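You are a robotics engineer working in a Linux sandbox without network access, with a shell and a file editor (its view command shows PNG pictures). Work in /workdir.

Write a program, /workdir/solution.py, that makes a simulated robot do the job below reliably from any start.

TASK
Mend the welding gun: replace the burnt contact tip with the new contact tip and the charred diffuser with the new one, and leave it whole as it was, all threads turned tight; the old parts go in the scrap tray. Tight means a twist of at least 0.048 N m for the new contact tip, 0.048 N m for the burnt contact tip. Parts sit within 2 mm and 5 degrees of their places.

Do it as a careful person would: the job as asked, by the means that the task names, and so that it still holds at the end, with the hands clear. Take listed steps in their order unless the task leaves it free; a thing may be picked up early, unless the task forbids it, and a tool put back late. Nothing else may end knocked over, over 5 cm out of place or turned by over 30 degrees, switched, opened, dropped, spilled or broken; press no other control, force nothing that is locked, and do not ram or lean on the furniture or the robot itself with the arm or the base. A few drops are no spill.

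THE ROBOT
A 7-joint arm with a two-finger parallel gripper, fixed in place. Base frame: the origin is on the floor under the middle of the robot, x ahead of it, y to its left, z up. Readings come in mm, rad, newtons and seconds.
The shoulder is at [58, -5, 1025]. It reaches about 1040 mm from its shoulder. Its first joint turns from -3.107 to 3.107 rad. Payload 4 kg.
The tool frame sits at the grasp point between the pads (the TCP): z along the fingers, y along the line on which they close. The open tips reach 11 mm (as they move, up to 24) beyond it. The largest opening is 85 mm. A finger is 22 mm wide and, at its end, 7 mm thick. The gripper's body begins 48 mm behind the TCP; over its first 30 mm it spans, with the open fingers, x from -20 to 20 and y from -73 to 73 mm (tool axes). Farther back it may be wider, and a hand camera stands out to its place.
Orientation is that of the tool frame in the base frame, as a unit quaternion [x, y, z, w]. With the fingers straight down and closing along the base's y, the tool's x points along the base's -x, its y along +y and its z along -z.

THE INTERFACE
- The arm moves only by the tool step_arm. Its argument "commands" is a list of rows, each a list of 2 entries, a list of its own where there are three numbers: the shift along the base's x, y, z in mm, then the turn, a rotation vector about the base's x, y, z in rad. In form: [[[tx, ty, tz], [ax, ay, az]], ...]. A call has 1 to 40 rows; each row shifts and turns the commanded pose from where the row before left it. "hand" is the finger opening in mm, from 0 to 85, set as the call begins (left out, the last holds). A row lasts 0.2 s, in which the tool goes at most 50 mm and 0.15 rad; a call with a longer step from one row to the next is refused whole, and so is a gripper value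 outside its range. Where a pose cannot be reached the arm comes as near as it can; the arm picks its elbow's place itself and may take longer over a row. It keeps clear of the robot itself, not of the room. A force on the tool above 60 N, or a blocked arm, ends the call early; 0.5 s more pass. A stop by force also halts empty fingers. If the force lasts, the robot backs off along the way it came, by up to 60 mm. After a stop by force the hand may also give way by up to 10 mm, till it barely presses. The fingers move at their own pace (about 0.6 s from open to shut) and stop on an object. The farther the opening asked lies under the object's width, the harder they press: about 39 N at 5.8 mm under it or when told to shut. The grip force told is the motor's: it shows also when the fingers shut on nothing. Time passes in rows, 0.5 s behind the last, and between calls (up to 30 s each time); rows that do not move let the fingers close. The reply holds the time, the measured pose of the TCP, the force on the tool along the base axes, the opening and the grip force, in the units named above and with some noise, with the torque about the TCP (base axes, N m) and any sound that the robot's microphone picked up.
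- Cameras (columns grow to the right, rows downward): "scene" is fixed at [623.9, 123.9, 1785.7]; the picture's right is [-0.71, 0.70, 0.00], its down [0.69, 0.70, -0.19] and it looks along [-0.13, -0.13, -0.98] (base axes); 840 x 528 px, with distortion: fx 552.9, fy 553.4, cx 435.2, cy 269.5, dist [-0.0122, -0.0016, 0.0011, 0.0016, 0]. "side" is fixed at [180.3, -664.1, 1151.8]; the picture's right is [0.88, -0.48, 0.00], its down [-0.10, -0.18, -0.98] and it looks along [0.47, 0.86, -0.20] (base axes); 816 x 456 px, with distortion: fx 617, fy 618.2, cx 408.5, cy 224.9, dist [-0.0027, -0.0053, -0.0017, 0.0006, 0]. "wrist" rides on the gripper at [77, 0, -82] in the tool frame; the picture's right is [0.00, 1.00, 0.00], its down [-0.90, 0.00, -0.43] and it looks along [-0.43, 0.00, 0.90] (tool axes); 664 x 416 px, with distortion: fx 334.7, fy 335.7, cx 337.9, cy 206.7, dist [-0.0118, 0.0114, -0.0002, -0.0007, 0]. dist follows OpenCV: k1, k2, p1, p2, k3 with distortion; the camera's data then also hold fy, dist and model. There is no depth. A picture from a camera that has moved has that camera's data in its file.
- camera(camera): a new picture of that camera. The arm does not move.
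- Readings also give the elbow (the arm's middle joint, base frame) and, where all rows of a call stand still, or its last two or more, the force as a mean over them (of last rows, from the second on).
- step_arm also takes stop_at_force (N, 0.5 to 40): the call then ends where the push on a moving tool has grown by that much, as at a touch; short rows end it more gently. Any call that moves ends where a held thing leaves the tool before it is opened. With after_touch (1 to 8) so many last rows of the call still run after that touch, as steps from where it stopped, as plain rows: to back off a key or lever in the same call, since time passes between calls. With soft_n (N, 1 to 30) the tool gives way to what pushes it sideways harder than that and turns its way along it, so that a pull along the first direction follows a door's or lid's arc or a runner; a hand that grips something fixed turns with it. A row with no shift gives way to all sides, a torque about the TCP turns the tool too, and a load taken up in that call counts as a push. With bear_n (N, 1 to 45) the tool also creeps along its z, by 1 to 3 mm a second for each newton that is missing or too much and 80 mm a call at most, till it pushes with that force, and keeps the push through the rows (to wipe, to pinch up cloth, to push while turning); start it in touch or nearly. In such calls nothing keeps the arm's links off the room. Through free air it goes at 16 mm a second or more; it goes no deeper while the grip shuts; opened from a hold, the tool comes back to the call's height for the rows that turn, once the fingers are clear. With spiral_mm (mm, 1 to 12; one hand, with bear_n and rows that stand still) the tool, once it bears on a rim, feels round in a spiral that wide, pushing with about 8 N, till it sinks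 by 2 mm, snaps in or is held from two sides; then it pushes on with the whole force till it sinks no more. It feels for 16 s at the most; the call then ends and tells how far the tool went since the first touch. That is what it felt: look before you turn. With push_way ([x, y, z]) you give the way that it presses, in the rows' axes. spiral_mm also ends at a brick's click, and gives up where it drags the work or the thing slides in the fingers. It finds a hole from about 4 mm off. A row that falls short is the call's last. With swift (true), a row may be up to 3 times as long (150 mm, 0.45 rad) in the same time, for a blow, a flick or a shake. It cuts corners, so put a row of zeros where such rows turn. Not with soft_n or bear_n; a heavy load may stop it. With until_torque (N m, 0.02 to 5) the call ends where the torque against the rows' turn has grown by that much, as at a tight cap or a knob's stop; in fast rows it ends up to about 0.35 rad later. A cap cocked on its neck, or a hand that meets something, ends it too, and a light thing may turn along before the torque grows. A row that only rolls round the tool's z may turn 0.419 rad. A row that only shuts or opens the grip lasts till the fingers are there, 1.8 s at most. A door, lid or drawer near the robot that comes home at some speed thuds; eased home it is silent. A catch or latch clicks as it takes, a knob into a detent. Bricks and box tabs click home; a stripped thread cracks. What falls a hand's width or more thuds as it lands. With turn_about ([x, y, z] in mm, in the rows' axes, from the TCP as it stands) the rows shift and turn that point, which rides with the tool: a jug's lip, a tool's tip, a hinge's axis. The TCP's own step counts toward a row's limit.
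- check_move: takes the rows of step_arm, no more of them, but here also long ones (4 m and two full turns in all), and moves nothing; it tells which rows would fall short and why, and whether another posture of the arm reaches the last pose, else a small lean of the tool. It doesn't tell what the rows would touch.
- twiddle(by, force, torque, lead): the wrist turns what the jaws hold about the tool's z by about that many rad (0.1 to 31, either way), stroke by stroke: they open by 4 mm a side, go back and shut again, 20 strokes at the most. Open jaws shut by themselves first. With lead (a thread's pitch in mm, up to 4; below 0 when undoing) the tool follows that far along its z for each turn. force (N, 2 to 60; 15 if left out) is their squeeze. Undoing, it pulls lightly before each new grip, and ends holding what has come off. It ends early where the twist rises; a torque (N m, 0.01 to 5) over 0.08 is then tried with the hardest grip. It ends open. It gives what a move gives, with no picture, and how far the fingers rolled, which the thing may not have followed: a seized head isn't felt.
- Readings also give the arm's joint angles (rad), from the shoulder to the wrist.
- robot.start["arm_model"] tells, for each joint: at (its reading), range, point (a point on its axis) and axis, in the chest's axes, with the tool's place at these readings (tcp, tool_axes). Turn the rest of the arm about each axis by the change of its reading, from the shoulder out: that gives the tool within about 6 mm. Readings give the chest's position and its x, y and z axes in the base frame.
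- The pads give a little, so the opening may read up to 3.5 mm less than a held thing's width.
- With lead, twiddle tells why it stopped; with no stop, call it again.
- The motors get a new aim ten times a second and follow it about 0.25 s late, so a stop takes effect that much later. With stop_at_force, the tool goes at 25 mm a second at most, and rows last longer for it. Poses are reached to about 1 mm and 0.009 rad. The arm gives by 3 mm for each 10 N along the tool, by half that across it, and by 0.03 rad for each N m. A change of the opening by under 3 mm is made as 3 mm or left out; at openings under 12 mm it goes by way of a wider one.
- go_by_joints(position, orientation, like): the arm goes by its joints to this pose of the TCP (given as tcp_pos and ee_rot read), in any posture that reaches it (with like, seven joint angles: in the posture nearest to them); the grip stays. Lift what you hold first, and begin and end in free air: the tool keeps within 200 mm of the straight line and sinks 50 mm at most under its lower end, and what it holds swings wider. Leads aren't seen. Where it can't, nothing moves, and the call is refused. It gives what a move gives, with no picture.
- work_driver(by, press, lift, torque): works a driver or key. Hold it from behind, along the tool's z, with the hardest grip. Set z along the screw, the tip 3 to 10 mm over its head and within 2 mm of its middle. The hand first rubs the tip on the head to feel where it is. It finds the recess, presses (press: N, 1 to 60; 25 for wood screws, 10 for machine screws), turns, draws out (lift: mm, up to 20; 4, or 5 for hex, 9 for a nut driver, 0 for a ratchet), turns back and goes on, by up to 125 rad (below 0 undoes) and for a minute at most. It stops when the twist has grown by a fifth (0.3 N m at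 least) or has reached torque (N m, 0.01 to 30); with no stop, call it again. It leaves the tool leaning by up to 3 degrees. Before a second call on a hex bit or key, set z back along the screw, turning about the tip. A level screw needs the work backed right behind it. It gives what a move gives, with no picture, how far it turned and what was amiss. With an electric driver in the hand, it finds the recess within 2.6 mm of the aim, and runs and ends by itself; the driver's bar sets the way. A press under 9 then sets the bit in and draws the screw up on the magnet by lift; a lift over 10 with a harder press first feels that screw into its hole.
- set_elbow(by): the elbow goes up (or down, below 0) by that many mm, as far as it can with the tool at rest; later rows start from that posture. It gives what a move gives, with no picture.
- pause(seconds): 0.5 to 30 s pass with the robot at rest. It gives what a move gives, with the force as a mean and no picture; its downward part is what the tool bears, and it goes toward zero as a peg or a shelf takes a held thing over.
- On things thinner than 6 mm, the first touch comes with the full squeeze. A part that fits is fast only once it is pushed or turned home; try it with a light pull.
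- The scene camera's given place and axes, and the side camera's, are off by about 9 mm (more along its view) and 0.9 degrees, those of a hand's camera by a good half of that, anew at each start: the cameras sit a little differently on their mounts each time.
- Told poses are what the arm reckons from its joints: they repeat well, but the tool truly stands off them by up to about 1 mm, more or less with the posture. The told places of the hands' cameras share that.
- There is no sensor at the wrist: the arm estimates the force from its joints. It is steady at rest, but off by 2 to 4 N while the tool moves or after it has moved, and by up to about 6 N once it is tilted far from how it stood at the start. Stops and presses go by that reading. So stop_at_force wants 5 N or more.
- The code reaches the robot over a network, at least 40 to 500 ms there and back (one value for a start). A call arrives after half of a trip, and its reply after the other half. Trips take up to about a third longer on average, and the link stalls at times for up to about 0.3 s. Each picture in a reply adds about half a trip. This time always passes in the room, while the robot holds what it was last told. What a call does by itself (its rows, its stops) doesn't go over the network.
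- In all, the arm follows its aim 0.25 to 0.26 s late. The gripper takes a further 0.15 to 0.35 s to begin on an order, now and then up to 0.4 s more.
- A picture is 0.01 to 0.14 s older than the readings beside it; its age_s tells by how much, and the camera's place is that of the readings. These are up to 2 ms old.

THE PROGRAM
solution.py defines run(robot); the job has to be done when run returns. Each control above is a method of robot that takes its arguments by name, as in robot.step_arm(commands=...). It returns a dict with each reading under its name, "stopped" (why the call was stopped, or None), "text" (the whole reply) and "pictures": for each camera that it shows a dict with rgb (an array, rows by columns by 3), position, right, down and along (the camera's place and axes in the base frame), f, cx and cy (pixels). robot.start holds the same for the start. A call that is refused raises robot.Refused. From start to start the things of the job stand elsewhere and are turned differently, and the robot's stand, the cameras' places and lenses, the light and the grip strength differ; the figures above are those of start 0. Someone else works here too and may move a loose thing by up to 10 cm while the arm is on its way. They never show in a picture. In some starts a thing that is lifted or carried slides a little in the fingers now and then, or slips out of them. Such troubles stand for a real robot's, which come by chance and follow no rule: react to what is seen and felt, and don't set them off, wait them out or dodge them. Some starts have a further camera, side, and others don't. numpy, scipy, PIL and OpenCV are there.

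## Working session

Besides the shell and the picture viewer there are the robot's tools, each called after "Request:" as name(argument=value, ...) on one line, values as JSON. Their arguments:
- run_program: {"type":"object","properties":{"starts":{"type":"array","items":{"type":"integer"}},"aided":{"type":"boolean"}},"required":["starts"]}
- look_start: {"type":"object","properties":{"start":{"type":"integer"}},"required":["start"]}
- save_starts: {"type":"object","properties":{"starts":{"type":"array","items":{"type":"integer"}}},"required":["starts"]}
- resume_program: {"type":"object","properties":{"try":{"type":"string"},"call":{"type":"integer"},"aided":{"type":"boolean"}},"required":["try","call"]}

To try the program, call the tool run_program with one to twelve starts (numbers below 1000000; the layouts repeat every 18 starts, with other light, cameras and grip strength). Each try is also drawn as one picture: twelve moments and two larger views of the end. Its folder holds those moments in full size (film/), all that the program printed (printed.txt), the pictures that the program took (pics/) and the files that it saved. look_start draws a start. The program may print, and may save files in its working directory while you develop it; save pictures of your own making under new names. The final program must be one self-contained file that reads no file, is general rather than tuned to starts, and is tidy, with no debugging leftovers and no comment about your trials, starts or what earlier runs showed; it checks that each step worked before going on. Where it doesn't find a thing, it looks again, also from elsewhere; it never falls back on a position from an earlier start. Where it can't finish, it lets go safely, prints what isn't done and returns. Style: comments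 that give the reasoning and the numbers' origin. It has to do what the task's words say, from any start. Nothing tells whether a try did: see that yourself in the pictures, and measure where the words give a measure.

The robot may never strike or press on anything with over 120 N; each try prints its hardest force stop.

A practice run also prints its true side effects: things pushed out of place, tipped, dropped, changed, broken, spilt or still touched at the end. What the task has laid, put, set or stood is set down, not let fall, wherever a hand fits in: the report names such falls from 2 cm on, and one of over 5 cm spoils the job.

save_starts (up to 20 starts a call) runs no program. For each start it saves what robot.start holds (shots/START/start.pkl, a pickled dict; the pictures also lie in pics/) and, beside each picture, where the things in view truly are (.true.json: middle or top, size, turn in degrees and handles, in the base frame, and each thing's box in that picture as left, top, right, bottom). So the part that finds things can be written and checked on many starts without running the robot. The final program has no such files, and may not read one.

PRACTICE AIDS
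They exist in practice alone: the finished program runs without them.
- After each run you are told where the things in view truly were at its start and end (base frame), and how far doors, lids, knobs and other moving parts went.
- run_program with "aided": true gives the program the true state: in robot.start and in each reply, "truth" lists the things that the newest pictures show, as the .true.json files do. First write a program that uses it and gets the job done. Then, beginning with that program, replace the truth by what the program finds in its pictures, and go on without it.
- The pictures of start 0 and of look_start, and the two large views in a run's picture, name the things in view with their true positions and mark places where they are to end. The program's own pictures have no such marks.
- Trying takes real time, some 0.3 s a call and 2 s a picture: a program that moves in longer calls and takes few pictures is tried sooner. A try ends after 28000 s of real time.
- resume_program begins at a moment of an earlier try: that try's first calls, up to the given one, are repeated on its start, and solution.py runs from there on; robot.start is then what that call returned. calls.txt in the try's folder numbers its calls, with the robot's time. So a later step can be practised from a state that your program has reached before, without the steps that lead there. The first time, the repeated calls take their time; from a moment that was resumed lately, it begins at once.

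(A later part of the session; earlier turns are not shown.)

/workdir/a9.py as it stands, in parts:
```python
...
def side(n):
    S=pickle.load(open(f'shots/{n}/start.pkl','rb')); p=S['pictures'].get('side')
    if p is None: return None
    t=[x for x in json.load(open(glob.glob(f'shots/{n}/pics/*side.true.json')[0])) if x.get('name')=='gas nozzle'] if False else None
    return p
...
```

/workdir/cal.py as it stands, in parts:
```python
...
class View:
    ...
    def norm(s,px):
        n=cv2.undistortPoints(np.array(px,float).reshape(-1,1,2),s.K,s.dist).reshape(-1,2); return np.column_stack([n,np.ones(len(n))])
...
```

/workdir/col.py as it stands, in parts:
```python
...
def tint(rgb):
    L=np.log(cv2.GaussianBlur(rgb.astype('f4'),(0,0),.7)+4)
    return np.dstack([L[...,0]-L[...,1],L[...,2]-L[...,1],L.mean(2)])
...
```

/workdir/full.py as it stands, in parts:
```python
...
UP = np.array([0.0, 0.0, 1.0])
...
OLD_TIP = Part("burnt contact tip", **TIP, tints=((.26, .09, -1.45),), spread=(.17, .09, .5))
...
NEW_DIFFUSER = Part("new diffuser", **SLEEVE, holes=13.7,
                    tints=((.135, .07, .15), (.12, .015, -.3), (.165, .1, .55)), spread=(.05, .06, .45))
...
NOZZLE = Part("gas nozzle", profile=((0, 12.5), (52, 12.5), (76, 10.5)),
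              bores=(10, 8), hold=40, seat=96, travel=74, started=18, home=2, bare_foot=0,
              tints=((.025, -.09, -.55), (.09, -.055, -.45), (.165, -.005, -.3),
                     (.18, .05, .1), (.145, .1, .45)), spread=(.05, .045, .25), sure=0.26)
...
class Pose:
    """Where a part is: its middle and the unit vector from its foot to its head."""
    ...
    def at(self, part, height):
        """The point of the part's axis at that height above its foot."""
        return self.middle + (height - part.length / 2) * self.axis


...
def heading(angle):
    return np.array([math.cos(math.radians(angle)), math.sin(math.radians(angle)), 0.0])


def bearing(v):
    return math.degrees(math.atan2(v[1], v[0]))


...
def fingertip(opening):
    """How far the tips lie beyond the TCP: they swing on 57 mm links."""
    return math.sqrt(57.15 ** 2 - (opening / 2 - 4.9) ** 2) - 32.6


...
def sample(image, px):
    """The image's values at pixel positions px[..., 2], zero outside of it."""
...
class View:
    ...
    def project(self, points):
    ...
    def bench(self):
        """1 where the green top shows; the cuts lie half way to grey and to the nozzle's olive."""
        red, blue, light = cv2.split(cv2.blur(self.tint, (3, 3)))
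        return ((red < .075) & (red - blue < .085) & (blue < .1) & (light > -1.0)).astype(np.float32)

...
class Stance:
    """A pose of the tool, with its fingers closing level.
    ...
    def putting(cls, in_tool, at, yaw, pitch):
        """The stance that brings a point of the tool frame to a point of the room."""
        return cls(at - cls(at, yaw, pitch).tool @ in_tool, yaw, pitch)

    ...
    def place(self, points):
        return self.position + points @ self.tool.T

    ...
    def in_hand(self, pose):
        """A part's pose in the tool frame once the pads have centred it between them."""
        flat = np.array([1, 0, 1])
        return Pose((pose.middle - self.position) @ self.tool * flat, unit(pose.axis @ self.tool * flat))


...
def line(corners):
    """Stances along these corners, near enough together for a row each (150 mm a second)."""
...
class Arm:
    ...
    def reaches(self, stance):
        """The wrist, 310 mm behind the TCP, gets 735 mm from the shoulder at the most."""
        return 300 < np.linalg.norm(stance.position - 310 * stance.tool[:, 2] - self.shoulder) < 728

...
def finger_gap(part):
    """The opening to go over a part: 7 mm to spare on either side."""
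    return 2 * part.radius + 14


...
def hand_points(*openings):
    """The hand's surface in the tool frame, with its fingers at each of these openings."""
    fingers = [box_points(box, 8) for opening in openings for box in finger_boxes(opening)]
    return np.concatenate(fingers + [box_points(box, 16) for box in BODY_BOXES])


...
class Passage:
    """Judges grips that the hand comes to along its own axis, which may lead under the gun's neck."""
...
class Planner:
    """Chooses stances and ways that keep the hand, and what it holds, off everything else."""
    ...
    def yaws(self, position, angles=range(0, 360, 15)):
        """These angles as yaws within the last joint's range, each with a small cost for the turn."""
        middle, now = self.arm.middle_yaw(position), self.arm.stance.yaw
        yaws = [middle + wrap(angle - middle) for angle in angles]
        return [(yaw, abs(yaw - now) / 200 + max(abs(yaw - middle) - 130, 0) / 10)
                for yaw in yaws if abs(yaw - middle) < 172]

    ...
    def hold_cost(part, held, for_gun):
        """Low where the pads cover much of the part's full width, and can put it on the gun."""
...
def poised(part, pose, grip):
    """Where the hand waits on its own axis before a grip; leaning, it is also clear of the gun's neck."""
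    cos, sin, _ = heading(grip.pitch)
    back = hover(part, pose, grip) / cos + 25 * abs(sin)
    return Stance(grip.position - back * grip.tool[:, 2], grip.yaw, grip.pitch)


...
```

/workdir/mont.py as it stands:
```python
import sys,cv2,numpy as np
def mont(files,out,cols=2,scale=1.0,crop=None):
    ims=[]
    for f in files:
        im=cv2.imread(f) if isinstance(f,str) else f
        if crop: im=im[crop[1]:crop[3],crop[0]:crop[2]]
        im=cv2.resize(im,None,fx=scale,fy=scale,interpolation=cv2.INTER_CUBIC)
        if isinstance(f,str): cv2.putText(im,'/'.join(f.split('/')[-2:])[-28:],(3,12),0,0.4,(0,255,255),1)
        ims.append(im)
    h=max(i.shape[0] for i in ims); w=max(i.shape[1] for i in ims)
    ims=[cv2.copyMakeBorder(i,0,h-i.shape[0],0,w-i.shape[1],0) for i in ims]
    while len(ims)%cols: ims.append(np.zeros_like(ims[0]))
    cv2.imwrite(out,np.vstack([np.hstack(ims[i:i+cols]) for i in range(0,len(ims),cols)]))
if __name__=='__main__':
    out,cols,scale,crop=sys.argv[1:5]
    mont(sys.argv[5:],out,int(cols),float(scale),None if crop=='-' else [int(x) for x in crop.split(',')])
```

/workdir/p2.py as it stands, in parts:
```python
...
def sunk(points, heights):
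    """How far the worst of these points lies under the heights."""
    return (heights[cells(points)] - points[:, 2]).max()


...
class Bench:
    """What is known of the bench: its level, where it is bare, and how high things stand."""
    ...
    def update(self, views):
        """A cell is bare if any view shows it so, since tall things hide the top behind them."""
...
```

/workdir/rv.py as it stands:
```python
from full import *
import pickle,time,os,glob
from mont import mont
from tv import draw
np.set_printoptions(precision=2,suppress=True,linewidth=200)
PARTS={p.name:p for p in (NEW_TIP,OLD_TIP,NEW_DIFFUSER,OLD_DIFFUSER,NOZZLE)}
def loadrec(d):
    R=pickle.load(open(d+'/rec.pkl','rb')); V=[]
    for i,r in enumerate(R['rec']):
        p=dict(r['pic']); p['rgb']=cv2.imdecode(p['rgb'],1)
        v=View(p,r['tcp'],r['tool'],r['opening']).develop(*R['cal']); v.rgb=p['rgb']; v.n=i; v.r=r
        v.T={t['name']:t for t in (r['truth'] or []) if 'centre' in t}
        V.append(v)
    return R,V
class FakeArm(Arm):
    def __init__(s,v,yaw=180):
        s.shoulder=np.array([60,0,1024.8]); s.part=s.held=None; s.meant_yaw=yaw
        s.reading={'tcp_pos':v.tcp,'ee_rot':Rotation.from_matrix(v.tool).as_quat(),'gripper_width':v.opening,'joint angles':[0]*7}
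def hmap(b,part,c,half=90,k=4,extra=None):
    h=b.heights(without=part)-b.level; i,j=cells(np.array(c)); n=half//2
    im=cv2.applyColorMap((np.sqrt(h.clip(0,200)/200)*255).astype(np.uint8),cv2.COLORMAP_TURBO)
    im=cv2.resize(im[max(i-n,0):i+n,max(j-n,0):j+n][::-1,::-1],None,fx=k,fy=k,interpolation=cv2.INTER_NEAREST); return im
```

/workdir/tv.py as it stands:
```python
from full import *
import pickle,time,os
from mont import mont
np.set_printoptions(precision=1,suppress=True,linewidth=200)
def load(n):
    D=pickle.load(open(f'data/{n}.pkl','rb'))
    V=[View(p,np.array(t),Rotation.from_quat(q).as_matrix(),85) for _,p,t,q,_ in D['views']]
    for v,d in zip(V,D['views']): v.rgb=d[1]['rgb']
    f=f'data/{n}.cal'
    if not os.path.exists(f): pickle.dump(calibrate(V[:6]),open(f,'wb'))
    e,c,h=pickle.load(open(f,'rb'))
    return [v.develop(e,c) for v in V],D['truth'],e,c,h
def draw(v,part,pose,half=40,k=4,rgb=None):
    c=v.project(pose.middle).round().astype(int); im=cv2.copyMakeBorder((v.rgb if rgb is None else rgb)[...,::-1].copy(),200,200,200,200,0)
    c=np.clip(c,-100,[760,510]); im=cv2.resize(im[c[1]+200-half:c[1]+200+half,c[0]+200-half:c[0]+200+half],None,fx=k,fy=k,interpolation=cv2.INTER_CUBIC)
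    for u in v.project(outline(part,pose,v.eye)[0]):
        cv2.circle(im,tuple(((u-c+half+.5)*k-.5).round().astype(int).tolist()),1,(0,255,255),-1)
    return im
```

```bash
cd /workdir; grep -n "burnt\|DROPPED\|pull" runs/027_start36/log.txt | cut -c1-220 | head -12; echo; grep -n "new diffuser\|pull" runs/027_start38/log.txt | cut -c1-220 | head -24; echo; grep -n "new diffuser\|pull\|check" runs/027_start43/log.txt | cut -c1-220 | tail -14; echo;  grep -n "LOST\|DROPPED\|take #\|left the" runs/027_start29/log.txt | cut -c1-150
```

```text
15:remove #44 90s burnt contact tip
16:take #44 90s burnt contact tip
17:  grip burnt contact tip [680.7 100.3 911.7] yaw 180 pitch 0 w 12.0 f 49 [-0.5  0.  20.2] -0
21:  grip burnt contact tip [680.  100.  921.5] yaw 359 pitch 0 w 12.0 f 49 [-0.5 -0.  20. ] -0
23:  DROPPED burnt contact tip [658.8 118.9 973.7]
25:LOST #61 269s burnt contact tip
27:   search burnt contact tip [12, 13] [([663.0, 102.0, 754.0], 'L-74', (0.32)), ([665.0, 263.0, 754.0], 'L-85', (0.24)), ([665.0, 252.0, 766.0], 'S1', (0.2))] 
28:   search burnt contact tip [14, 15] [([663.0, 102.0, 754.0], 'L-74', (0.36)), ([667.0, 222.0, 766.0], 'S-1', (0.25)), ([668.0, 246.0, 754.0], 'L-90', (0.22))] 
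29:  inspect burnt contact tip -> (array([663.4, 102.3, 753.5]), '0.36', ' err [ 0.4  0.3 -0.5] tilt 90')
30:  inspect burnt contact tip -> (array([663.4, 102.3, 753.5]), '0.36', ' err [ 0.4  0.3 -0.5] tilt 90')
31:take #79 310s burnt contact tip
32:pull_clear #79 310s burnt contact tip

4:   search new diffuser [0, 1, 2, 3, 4, 5] [([577.0, 33.0, 751.0], 'S1', (0.39)), ([731.0, 373.0, 749.0], 'L134', (0.26)), ([577.0, 32.0, 749.0], 'L44', (0.24))] holes -0.02/-0.00
66:install #181 483s new diffuser
67:   search new diffuser [37, 38] [([578.0, 32.0, 751.0], 'S1', (0.48)), ([578.0, 32.0, 751.0], 'S1', (0.47)), ([687.0, -25.0, 749.0], 'L87', (0.27))] holes 0.29/-0.01
68:  inspect new diffuser -> (array([577.8,  32.4, 750.6]), '0.48', ' err [-0.2  0.4 -0.4] tilt 0')
69:take #188 500s new diffuser
70:   refine new diffuser [39] [577.8  32.4 750.6] d [0. 0. 0.] 0.44  err [-0.2  0.4 -0.4] tilt 0
71:  grip new diffuser [577.3  32.1 766.6] yaw 90 pitch 0 w 19.2 f 49 [-0.3 -0.  16. ] -0
73:  DROPPED new diffuser [528.9  99.5 986.3]
74:LOST #202 525s new diffuser
76:   refine new diffuser [40, 41] [532.1  99.8 863.1] d [ 2.7 -0.2 -5.5] 0.07  err [ -0.9   4.8 -25.9] tilt 28
77:  inspect new diffuser -> None
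79:   search new diffuser [42, 43, 44, 45, 46, 47] [([731.0, 374.0, 749.0], 'L-7', (0.27)), ([692.0, -26.0, 749.0], 'L1', (0.26)), ([553.0, -499.0, 749.0], 'L179', (0.24))] holes 0.01/-0.00
80:   search new diffuser [48, 49] [([731.0, 372.0, 749.0], 'L87', (0.28)), ([826.0, 408.0, 751.0], 'S-1', (0.21)), ([732.0, 334.0, 749.0], 'L-155', (0.19))] holes 0.06/0.04
81:  inspect new diffuser -> None
82:   search new diffuser [50, 51] [([697.0, -3.0, 749.0], 'L83', (0.28)), ([694.0, -25.0, 749.0], 'L80', (0.21)), ([696.0, -5.0, 751.0], 'S1', (0.17))] holes 0.09/0.01
83:  inspect new diffuser -> None
84:   search new diffuser [52, 53] [([657.0, -509.0, 749.0], 'L-64', (0.24)), ([475.0, -505.0, 749.0], 'L-88', (0.14)), ([499.0, -504.0, 749.0], 'L-92', (0.12))] holes 0.03/0.06
85:   search new diffuser [54, 55] [([622.0, -502.0, 749.0], 'L168', (0.17)), ([636.0, -511.0, 751.0], 'S1', (0.16)), ([584.0, -491.0, 749.0], 'L90', (0.16))] holes 0.05/0.02
86:  inspect new diffuser -> None
87:  inspect new diffuser -> None
89:   search new diffuser [56, 57, 58, 59, 60, 61, 62] [([577.0, 702.0, 749.0], 'L-179', (0.25)), ([397.0, 702.0, 749.0], 'L-14', (0.2)), ([554.0, 701.0, 749.0], 'L-178', (0.2))] holes 0.00/0.00
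90:   search new diffuser [63, 64] [([478.0, 704.0, 749.0], 'L-4', (0.28)), ([561.0, 705.0, 749.0], 'L26', (0.13)), ([503.0, 696.0, 749.0], 'L-125', (0.11))] holes 0.01/0.01
91:   search new diffuser [65, 66] [([401.0, 704.0, 749.0], 'L-176', (0.18)), ([604.0, 691.0, 749.0], 'L-90', (0.13)), ([423.0, 690.0, 749.0], 'L-90', (0.12))] holes 0.01/0.01
92:  inspect new diffuser -> None

48:   search new diffuser [23, 24] [([604.0, 109.0, 751.0], 'S1', (0.46)), ([602.0, 107.0, 750.0], 'L100', (0.24)), ([531.0, 30.0, 758.0], 'L-4', (0.13))] holes 0.23/-0.02
49:  inspect new diffuser -> (array([603.8, 108.9, 751.4]), '0.46', ' err [-0.2 -1.1  0.4] tilt 0')
50:take #144 402s new diffuser
51:   refine new diffuser [25] [604.6 108.7 751.4] d [ 0.9 -0.2  0. ] 0.52  err [ 0.6 -1.3  0.4] tilt 0
52:  grip new diffuser [604.9 109.  767.6] yaw 180 pitch -0 w 18.9 f 49 [-0.3  0.  16.2] 0
54:  DROPPED new diffuser [542.4  59.3 982.4]
55:LOST #157 432s new diffuser
57:   refine new diffuser [26, 27] [532.1  48.6 865.8] d [ 2.4 -0.1 -3.5] 0.09  err [ -23.9 -226.4  116.8] tilt 90
58:  inspect new diffuser -> None
60:   search new diffuser [28, 29, 30, 31, 32, 33] [([555.0, 273.0, 750.0], 'L-48', (0.54)), ([557.0, 270.0, 751.0], 'S1', (0.4)), ([777.0, 297.0, 750.0], 'L161', (0.31))] holes 0.26/0.00
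61:   search new diffuser [34, 35] [([556.0, 273.0, 750.0], 'L-49', (0.61)), ([553.0, 275.0, 751.0], 'S1', (0.37)), ([528.0, 301.0, 750.0], 'L-172', (0.18))] holes 1.16/0.01
62:  inspect new diffuser -> (array([555.8, 273.1, 749.9]), '0.61', ' err [-0.2 -1.9  0.9] tilt 90')
63:take #190 491s new diffuser
64:pull_clear #190 491s new diffuser

6:take #22 41s gas nozzle
16:take #44 86s burnt contact tip
22:  DROPPED burnt contact tip [549.2 192.2 920.4]
24:LOST #64 248s burnt contact tip
30:take #80 277s burnt contact tip
32:LOST #93 306s burnt contact tip
36:take #102 320s burnt contact tip
46:take #127 359s charred diffuser
49:  DROPPED charred diffuser [570.9 153.  917. ]
51:LOST #140 384s charred diffuser
57:take #156 414s charred diffuser
59:LOST #171 440s charred diffuser
63:take #180 454s charred diffuser
75:take #215 511s new diffuser
79:  DROPPED new diffuser [665.2  31.6 963.8]
81:LOST #226 530s new diffuser
89:take #259 587s new diffuser
99:take #283 626s new diffuser
112:take #318 692s new contact tip
116:  DROPPED new contact tip [563.   67.3 932.9]
118:LOST #333 718s new contact tip
122:take #344 740s new contact tip
124:LOST #358 766s new contact tip
128:take #367 779s new contact tip
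135:   #395 838s step_arm {} [621.9, 68.7, 991.8] F [-4.9, 1.1, -2.3] w 0.0 stopped in row 6: the held thing left the tool
136:LOST #395 838s new contact tip
149:take #433 1021s gas nozzle
153:  DROPPED gas nozzle [594.   32.7 992.1]
155:LOST #443 1042s gas nozzle
163:take #477 1100s gas nozzle
173:take #504 1146s gas nozzle
```

```bash
cd /workdir && sed -n '26,36p;53,64p;119,148p' runs/027_start29/log.txt | cut -c1-230; cat > a20.py <<'E'
from rv import *
ims=[]
R,V=loadrec('runs/027_start43'); level,gun,tray=R['bench']
p=Pose(np.array([555.8,273.1,749.9]),heading(-49))
b=Bench(V[:6],level); b.gun=gun; b.tray=tray; b.update(V[28:34]); b.update(V[34:36]); b.parts[NEW_DIFFUSER]=p
ims+=[V[34].rgb[...,::-1],V[35].rgb[...,::-1],hmap(b,NEW_DIFFUSER,p.middle,100,4)]
R,V=loadrec('runs/027_start36'); level,gun,tray=R['bench']
p=Pose(np.array([663.4,102.3,753.5]),heading(-74))
b=Bench(V[:6],level); b.gun=gun; b.tray=tray; b.update(V[12:14]); b.update(V[14:16]); b.parts[OLD_TIP]=p
ims+=[V[14].rgb[...,::-1],V[15].rgb[...,::-1],hmap(b,OLD_TIP,p.middle,100,4)]
R,V=loadrec('runs/027_start38')
ims+=[V[40].rgb[...,::-1],V[41].rgb[...,::-1]]
mont([np.ascontiguousarray(i) for i in ims],'v/a.png',3,0.8)
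E
python a20.py
```

```text
   search burnt contact tip [12, 13] [([564.0, 162.0, 746.0], 'L-63', (0.43)), ([619.0, 251.0, 758.0], 'S-1', (0.21)), ([619.0, 251.0, 758.0], 'S1', (0.2))] 
   search burnt contact tip [14, 15] [([564.0, 162.0, 746.0], 'L-63', (0.5)), ([644.0, 199.0, 766.0], 'S1', (0.24)), ([670.0, 118.0, 746.0], 'L102', (0.23))] 
  inspect burnt contact tip -> (array([564.4, 161.5, 746.2]), '0.50', ' err [ 0.4 -0.5  0.2] tilt 90')
  inspect burnt contact tip -> (array([564.4, 161.5, 746.2]), '0.50', ' err [ 0.4 -0.5  0.2] tilt 90')
take #80 277s burnt contact tip
pull_clear #80 277s burnt contact tip
LOST #93 306s burnt contact tip
   #95 310s pause {'seconds': 2} [535.5, -102.1, 803.1] F [-0.1, 0.6, -0.8] w 25.7 
   search burnt contact tip [16, 17] [([554.0, -89.0, 746.0], 'L-45', (0.41)), ([562.0, -97.0, 758.0], 'S-1', (0.2)), ([562.0, -98.0, 758.0], 'S1', (0.19))] 
  inspect burnt contact tip -> (array([553.7, -88.5, 746.2]), '0.41', ' err [-0.3 -0.5  0.2] tilt 90')
take #102 320s burnt contact tip
   search charred diffuser [23, 24] [([570.0, 117.0, 750.0], 'L-91', (0.44)), ([570.0, 118.0, 751.0], 'S1', (0.21)), ([630.0, 282.0, 750.0], 'L0', (0.14))] 
   search charred diffuser [25, 26] [([570.0, 117.0, 750.0], 'L-91', (0.41)), ([571.0, 120.0, 751.0], 'S1', (0.22)), ([621.0, 104.0, 759.0], 'S1', (0.03))] 
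  inspect charred diffuser -> (array([569.7, 116.9, 749.7]), '0.41', ' err [-0.3 -0.1 -0.3] tilt 90')
  inspect charred diffuser -> (array([569.7, 116.9, 749.7]), '0.41', ' err [-0.3 -0.1 -0.3] tilt 90')
take #156 414s charred diffuser
pull_clear #156 414s charred diffuser
LOST #171 440s charred diffuser
   #173 444s pause {'seconds': 2} [474.4, -117.8, 803.4] F [-0.1, -0.1, -0.5] w 33.7 
   search charred diffuser [27, 28] [([474.0, -118.0, 750.0], 'L-90', (0.45)), ([474.0, -120.0, 751.0], 'S1', (0.28)), ([379.0, -97.0, 750.0], 'L88', (0.07))] 
  inspect charred diffuser -> (array([ 474.3, -117.7,  749.7]), '0.45', ' err [0.3 0.3 0.7] tilt 90')
take #180 454s charred diffuser
   refine charred diffuser [29] [ 474.5 -118.   749.7] d [ 0.2 -0.2  0. ] 0.41  err [0.5 0.  0.7] tilt 90
   #335 723s pause {'seconds': 2} [569.6, 63.5, 941.3] F [1.5, -0.9, -2.2] w 25.7 
   search new contact tip [58, 59] [([559.0, 71.0, 746.0], 'L82', (0.54)), ([560.0, 82.0, 758.0], 'S-1', (0.24)), ([636.0, 137.0, 754.0], 'L103', (0.02))] 
  inspect new contact tip -> (array([559. ,  70.7, 746.2]), '0.54', ' err [-0.   0.7  0.2] tilt 90')
take #344 740s new contact tip
pull_clear #344 740s new contact tip
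LOST #358 766s new contact tip
   #360 770s pause {'seconds': 2} [508.3, 150.1, 795.9] F [-0.5, -1.6, -0.1] w 25.7 
   search new contact tip [60, 61] [([508.0, 151.0, 746.0], 'L45', (0.55)), ([518.0, 158.0, 758.0], 'S1', (0.25)), ([515.0, 156.0, 758.0], 'S1', (0.25))] 
  inspect new contact tip -> (array([507.9, 150.7, 746.2]), '0.55', ' err [-0.1 -0.3  0.2] tilt 90')
take #367 779s new contact tip
   refine new contact tip [62] [507.8 150.9 746.2] d [-0.1  0.2  0. ] 0.50  err [-0.2 -0.1  0.2] tilt 90
  grip new contact tip [510.9 154.  766.5] yaw 224 pitch -0 w 12.1 f 44 [-4.4  0.  20.3] 90
put_on #379 797s
   in hand new contact tip 63 exp [-4.4  0.  20.3] 90.0 got [-4.2  0.  21.3] 87.9 0.22 true [-4.6 -0.  21.3] 0
  carry -> (array([625. ,  70.4, 897.1]), 105, -88) [ 1.   1.3  0.7  1.2  0.8  1.5 -2.2]
   #392 834s step_arm {'bear_n': 8, 'spiral_mm': 4} [626.1, 70.0, 901.9] F [2.8, 4.7, 3.8] w 12.1 the tool went since the first touch: [1.5, 0.2, -0.2]
   #395 838s step_arm {} [621.9, 68.7, 991.8] F [-4.9, 1.1, -2.3] w 0.0 stopped in row 6: the held thing left the tool
LOST #395 838s new contact tip
   #397 842s pause {'seconds': 2} [621.8, 68.9, 991.7] F [-4.6, 0.8, -2.3] w 26.0 
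   refine new contact tip [64, 65] [630.1  50.  897.3] d [-0.3  0.   5.1] 0.48  err [0.1 0.  0.3] tilt 0
  inspect new contact tip -> (array([630.1,  50. , 897.3]), '0.48', ' err [0.1 0.  0.3] tilt 0')
screw_tight #406 857s
   #416 933s twiddle {'by': 31, 'force': 30, 'torque': 0.12, 'lead': 1.25} [630.4, 49.9, 915.5] F [-0.1, -1.5, 0.0] w 18.4 fingers rolled: 15.708 | strokes: 6
   #417 987s twiddle {'by': 31, 'force': 30, 'torque': 0.12, 'lead': 1.25} [630.2, 50.5, 913.3] F [-0.7, -1.3, 0.3] w 18.9 fingers rolled: 8.762 | strokes: 5 | stopped: the twist at the wrist rose to the torque asked for
   #418 999s twiddle {'by': 31, 'force': 30, 'torque': 0.12, 'lead': 1.25} [630.3, 50.5, 913.2] F [0.0, -1.3, 0.2] w 18.4 fingers rolled: 0.035 | strokes: 2 | stopped: the twist at the wrist rose to the torque asked for
   refine new contact tip [66, 67] [630.   50.3 893.3] d [-0.5  0.3  1.1] 0.47  err [-0.   0.3  1.3] tilt 0
  inspect new contact tip -> (array([630. ,  50.3, 893.3]), '0.47', ' err [-0.   0.3  1.3] tilt 0')
install #427 1012s gas nozzle
   search gas nozzle [68, 69] [([504.0, -10.0, 778.0], 'S1', (0.43)), ([387.0, 6.0, 778.0], 'S1', (0.19)), ([379.0, -9.0, 753.0], 'L-89', (0.15))] 
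  inspect gas nozzle -> (array([503.6, -10.1, 778.2]), '0.43', ' err [-0.4 -0.1  0.2] tilt 0')
```

View /workdir/v/a.png

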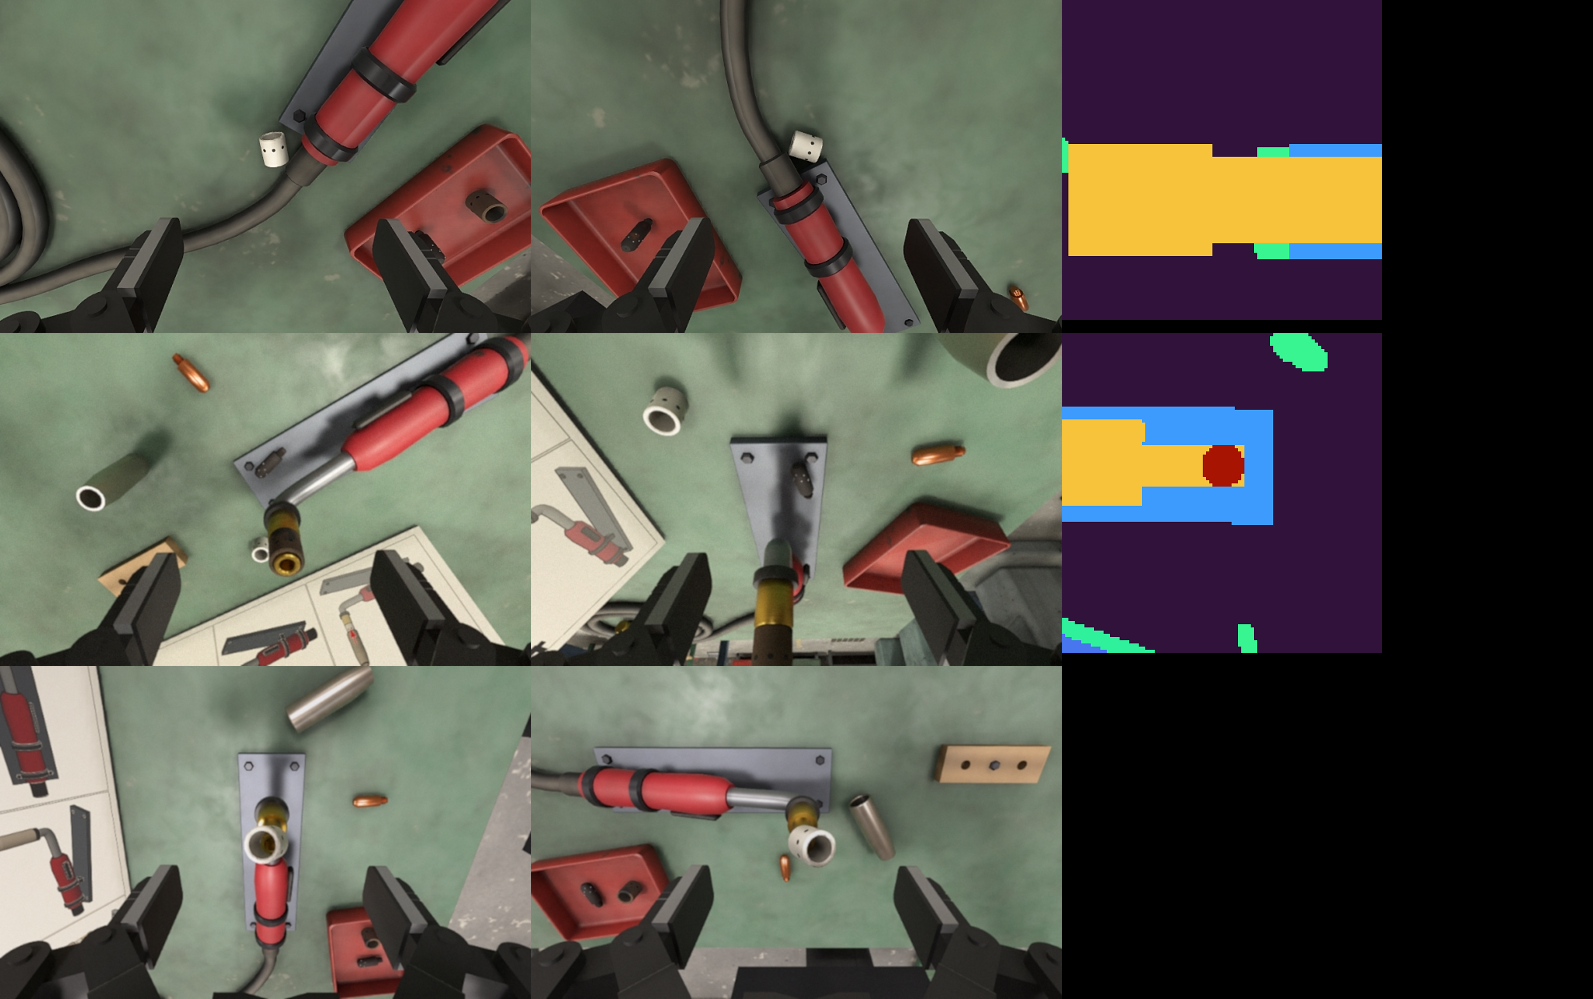

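```bash
cd /workdir && cat > a21.py <<'E'
# orthographic pictures of the gun at a few heights, in the gun's frame
from rv import *
ims=[]
for d in ['027_start43','027_start36','027_start44','027_start29','027_start42','027_start35']:
    R,V=loadrec('runs/'+d); level,gun,tray=R['bench']; g,a=gun
    al,la=np.meshgrid(np.arange(-40,400,.5),np.arange(-90,90,.5))
    row=[]
    for h in (20,65):
        P=g+al[...,None]*heading(a)+la[...,None]*heading(a+90)+h*UP
        st=np.array([sample(v.rgb,v.project(P)).astype(float) for v in V[:6]]); ok=np.array([sample(v.clear,v.project(P))>.99 for v in V[:6]])
        im=((st*ok[...,None]).sum(0)/np.maximum(ok.sum(0),1)[...,None]).astype(np.uint8)[...,::-1].copy()
        for x in range(0,400,50): cv2.line(im,(2*(x+40),0),(2*(x+40),12),(0,255,255),1); cv2.putText(im,str(x),(2*(x+40)+2,24),0,.5,(0,255,255))
        for y in (-27,27): cv2.line(im,(0,2*(y+90)),(880,2*(y+90)),(255,255,0),1)
        row.append(im)
    ims+=row
mont(ims,'v/a.png',2,0.75)
E
python a21.py; cat > a22.py <<'E'
from rv import *
R,V=loadrec('runs/027_start36'); level,gun,tray=R['bench']
p=Pose(np.array([663.4,102.3,753.5]),heading(-74)); part=OLD_TIP
b=Bench(V[:6],level); b.gun=gun; b.tray=tray; b.update(V[12:14]); b.update(V[14:16]); b.parts[OLD_TIP]=p
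b.parts[NOZZLE]=Pose(np.array([597,-12,778.]),UP)
arm=FakeArm(V[15]); pl=Planner(arm,b); ps=Passage(b,part,p)
points, tip = hand_points(finger_gap(part), 2 * part.radius), fingertip(2 * part.radius); hold=p.at(part,part.hold); spare=part.radius-1.7
for yaw,_ in pl.yaws(hold,bearing(p.axis)+np.array([0,180])):
  for pitch in (-45,-35,35,45):
    for across in (0,-4,4,-8,8):
        cos, sin, _ = heading(pitch)
        depth = min(8, (spare - 11 * abs(sin) + across * sin) / cos)
        s = Stance.putting([across, 0, tip - depth], hold, yaw, pitch); held=s.in_hand(p); P=s.place(points)
        print(round(yaw),pitch,across,'%.1f'%depth,'hold %.0f'%pl.hold_cost(part,held,False),arm.reaches(poised(part,p,s)),'low %.1f high %.1f poised %.1f'%(sunk(P,ps.low.maps[0][0]),sunk(P[P[:,2]>ps.ceiling],ps.high.maps[0][0]),sunk(poised(part,p,s).place(points),ps.high.maps[0][0])))
E
python a22.py
```

```text
286 -45 0 -4.9 hold inf True low -1.7 high 29.4 poised -52.1
286 -45 -4 -0.9 hold 28 True low -1.7 high 124.4 poised -52.1
286 -45 4 -8.9 hold inf True low -1.7 high 19.3 poised -52.1
286 -45 -8 3.1 hold 14 True low -1.7 high 127.9 poised -52.1
286 -45 8 -12.9 hold inf True low -1.7 high -24.6 poised -52.1
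286 -35 0 -2.5 hold inf True low -1.7 high 127.9 poised -19.4
286 -35 -4 0.3 hold 22 True low -1.7 high 127.9 poised 20.7
286 -35 4 -5.3 hold inf True low -1.7 high 124.2 poised -51.3
286 -35 -8 3.1 hold 13 True low -1.7 high 127.9 poised 116.1
286 -35 8 -8.1 hold inf True low -1.7 high 30.9 poised -51.3
286 35 0 -2.5 hold 30 True low 44.1 high 124.2 poised 33.3
286 35 -4 -5.3 hold inf True low 49.4 high 32.9 poised 33.3
286 35 4 0.3 hold 21 True low 38.7 high 127.9 poised 33.7
286 35 -8 -8.1 hold inf True low 49.9 high 32.9 poised 33.3
286 35 8 3.1 hold 13 True low 28.1 high 127.9 poised 33.7
286 45 0 -4.9 hold 39 True low 54.4 high 32.9 poised 32.9
286 45 -4 -8.9 hold inf True low 54.8 high 32.9 poised 32.9
286 45 4 -0.9 hold 26 True low 49.8 high 124.4 poised 32.5
286 45 -8 -12.9 hold inf True low 54.8 high 32.9 poised 32.9
286 45 8 3.1 hold 14 True low 45.2 high 127.9 poised 32.5
106 -45 0 -4.9 hold 39 True low 54.4 high 32.9 poised 32.9
106 -45 -4 -0.9 hold 26 True low 49.8 high 124.4 poised 32.5
106 -45 4 -8.9 hold inf True low 54.8 high 32.9 poised 32.9
106 -45 -8 3.1 hold 14 True low 45.2 high 127.9 poised 32.5
106 -45 8 -12.9 hold inf True low 54.8 high 32.9 poised 32.9
106 -35 0 -2.5 hold 30 True low 44.1 high 124.2 poised 33.3
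106 -35 -4 0.3 hold 21 True low 38.7 high 127.9 poised 33.7
106 -35 4 -5.3 hold inf True low 49.4 high 32.9 poised 33.3
106 -35 -8 3.1 hold 13 True low 28.1 high 127.9 poised 33.7
106 -35 8 -8.1 hold inf True low 49.9 high 32.9 poised 33.3
106 35 0 -2.5 hold inf True low -1.7 high 127.9 poised -47.5
106 35 -4 -5.3 hold inf True low -1.7 high 124.2 poised -51.3
106 35 4 0.3 hold 22 True low -1.7 high 127.9 poised 20.7
106 35 -8 -8.1 hold inf True low -1.7 high 29.2 poised -51.3
106 35 8 3.1 hold 13 True low -1.7 high 127.9 poised 116.1
106 45 0 -4.9 hold inf True low 7.9 high 29.4 poised -30.3
106 45 -4 -8.9 hold inf True low 7.9 high -22.6 poised -26.5
106 45 4 -0.9 hold 28 True low 7.9 high 124.4 poised -34.1
106 45 -8 -12.9 hold inf True low 8.3 high -22.6 poised -22.7
106 45 8 3.1 hold 14 True low -1.0 high 127.9 poised -33.8
```

View /workdir/v/a.png

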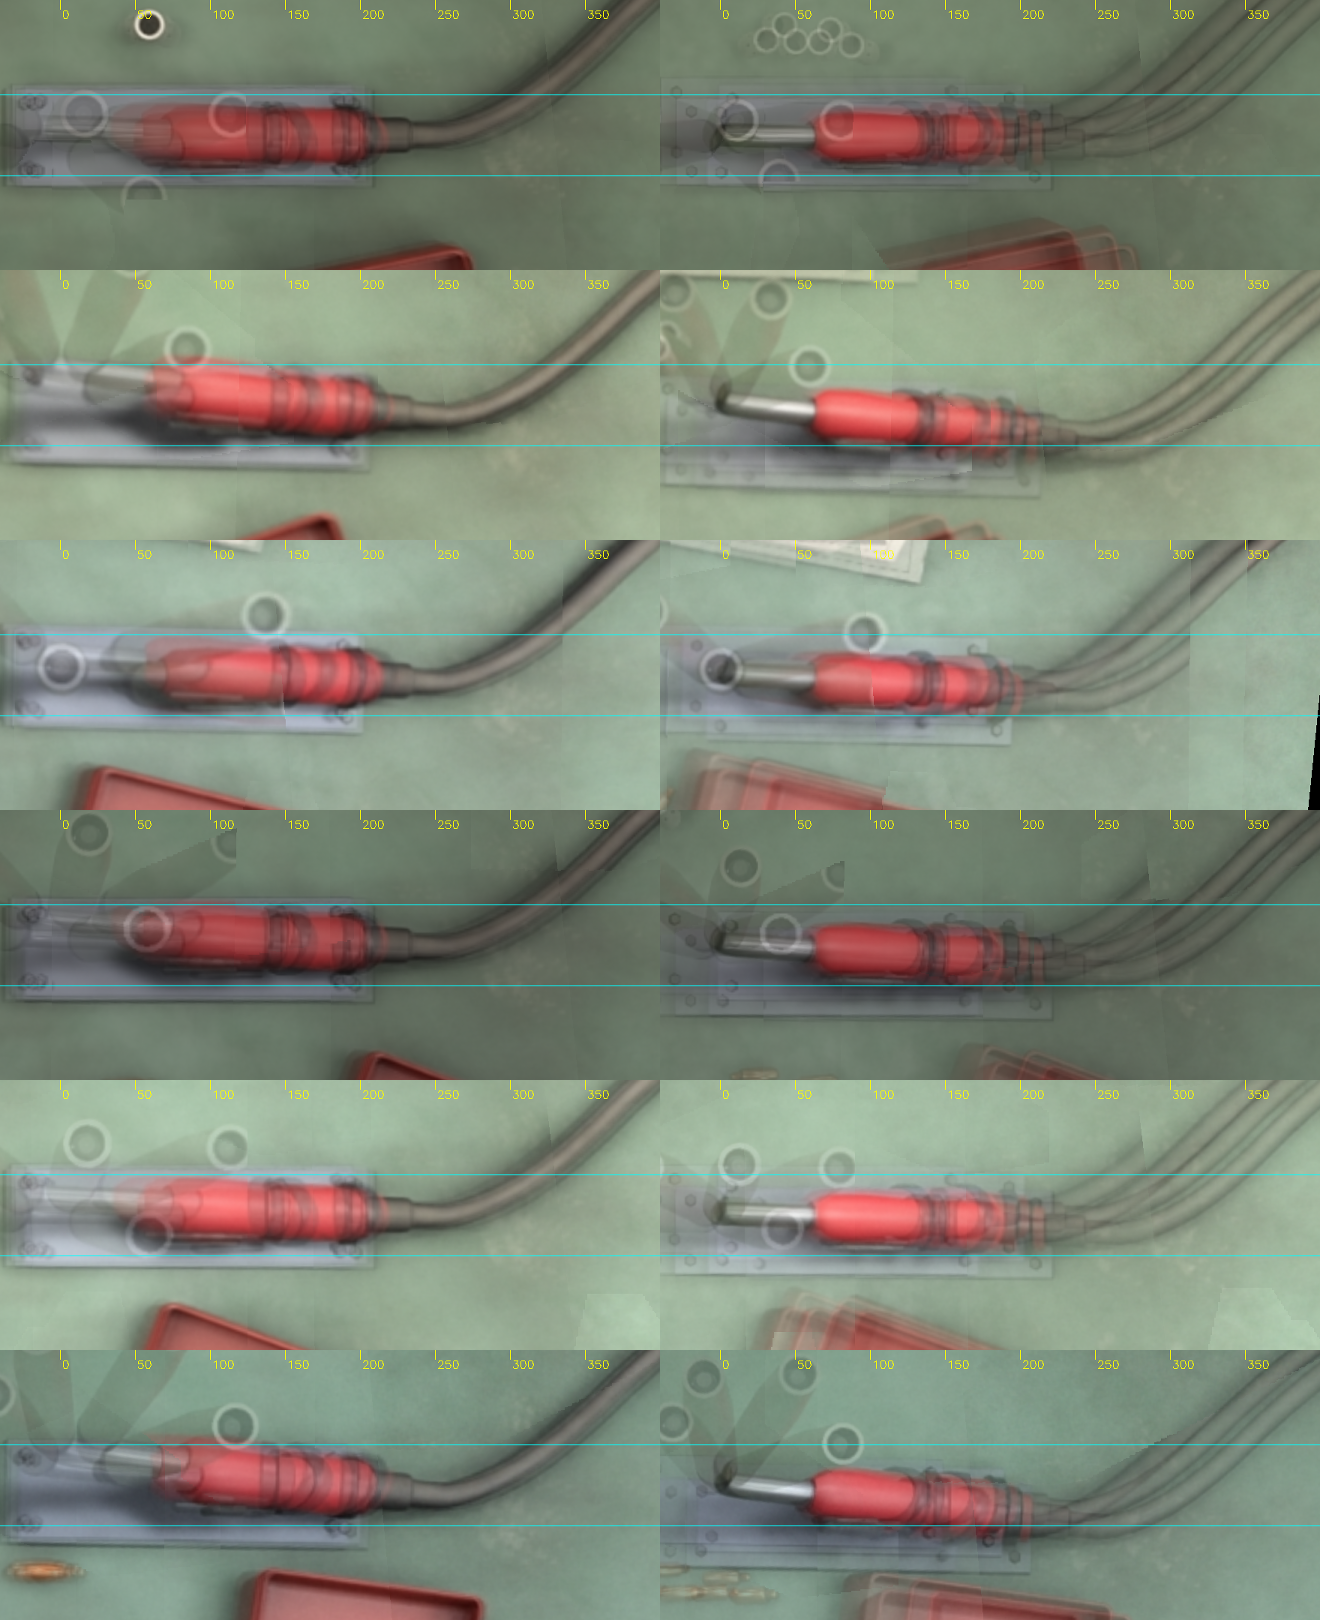

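```bash
cd /workdir && cat > a23.py <<'E'
# side elevation of the gun from the side camera, and photo-consistency along the centre line
from rv import *
out=[]
for d in ['027_start43','027_start44','027_start29','027_start42']:
    R,V=loadrec('runs/'+d); level,gun,tray=R['bench']; g,a=gun; a=90
    al,la=np.meshgrid(np.arange(-40,300,1.),np.arange(-6,6.1,1.))
    C=[]
    for h in np.arange(110,-1,-1):
        P=g+al[...,None]*heading(a)+la[...,None]*heading(a+90)+h*UP
        vs=V[:9]
        st=np.array([sample(v.tint,v.project(P)) for v in vs]); ok=np.array([sample(v.clear,v.project(P))>.99 for v in vs])[...,None]
        red=np.array([sample(v.bench()+np.float32(v.tint[...,1]-v.tint[...,0]>.05),v.project(P)) for v in vs]) if False else None
        m=(st*ok).sum(0)/ok.sum(0).clip(1); var=(((st-m)**2*ok).sum(0)/ok.sum(0).clip(1)*[4,4,1]).sum(-1).mean(0)
        C.append(np.sqrt(var))
    im=cv2.applyColorMap((np.array(C).clip(0,1)*255).astype(np.uint8),cv2.COLORMAP_TURBO); im=cv2.resize(im,None,fx=2,fy=2)
    for x in range(0,300,50): cv2.line(im,(2*(x+40),0),(2*(x+40),222),(255,255,255),1)
    for z in range(0,110,20): cv2.line(im,(0,2*(110-z)),(680,2*(110-z)),(255,255,255),1)
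    out.append(im)
mont(out,'v/a.png',2)
import json
for n in range(18):
    f=glob.glob('shots/%d/pics/*side.png'%n)
    if f: print(n,json.load(open(f[0][:-4]+'.json')).get('position'))
E
python a23.py
```

```text
0 [180.3, -664.1, 1151.8]
1 [46.2, -449.0, 1200.5]
2 [-4.0, -458.4, 1093.3]
3 [357.2, -575.7, 1202.6]
4 [-91.3, 754.2, 1226.0]
5 [55.6, -389.2, 1142.2]
6 [79.1, -705.7, 1167.7]
7 [253.7, -674.1, 1143.1]
8 [-54.0, -747.2, 1329.1]
9 [-5.3, -548.8, 1152.8]
10 [184.8, -528.9, 1178.3]
11 [24.4, -552.7, 1213.3]
12 [11.2, -318.8, 1292.1]
13 [280.5, 933.2, 1229.1]
14 [146.1, 779.2, 1111.3]
15 [-167.3, -773.8, 1231.1]
16 [63.3, -925.4, 1396.3]
17 [704.2, 974.4, 1171.9]
```

```bash
cd /workdir && cat > a24.py <<'E'
# the gun's vertical mid-plane, rectified from oblique wrist views
from rv import *
out=[]
for d in ['027_start43','027_start44','027_start29','027_start42','027_start35','027_start36']:
    R,V=loadrec('runs/'+d); level,gun,tray=R['bench']; g,a=gun; a=90
    al,h=np.meshgrid(np.arange(-40,300,.5),np.arange(180,-10,-.5))
    P=g+al[...,None]*heading(a)+h[...,None]*UP
    def merit(v):
        ok=sample(v.clear,v.project(P[200:,160:560])).mean(); e=v.eye-(g+[0,120,40]); return ok*abs(e[0])/np.linalg.norm(e)
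    v=max(V,key=merit); print(d,v.n,merit(v))
    im=sample(v.rgb,v.project(P))[...,::-1].copy()
    for x in range(0,300,50): cv2.line(im,(2*(x+40),0),(2*(x+40),380),(0,255,255),1)
    for z in range(0,180,20): cv2.line(im,(0,2*(180-z)),(680,2*(180-z)),(0,255,255),1)
    out.append(im)
mont(out,'v/a.png',2)
E
python a24.py
```

```text
027_start43 17 0.5892008070146343
027_start44 15 0.4077096333294835
027_start29 25 0.45560460063470104
027_start42 52 0.5478729364377314
027_start35 10 0.3971565999413829
027_start36 13 0.5586679547323223
```

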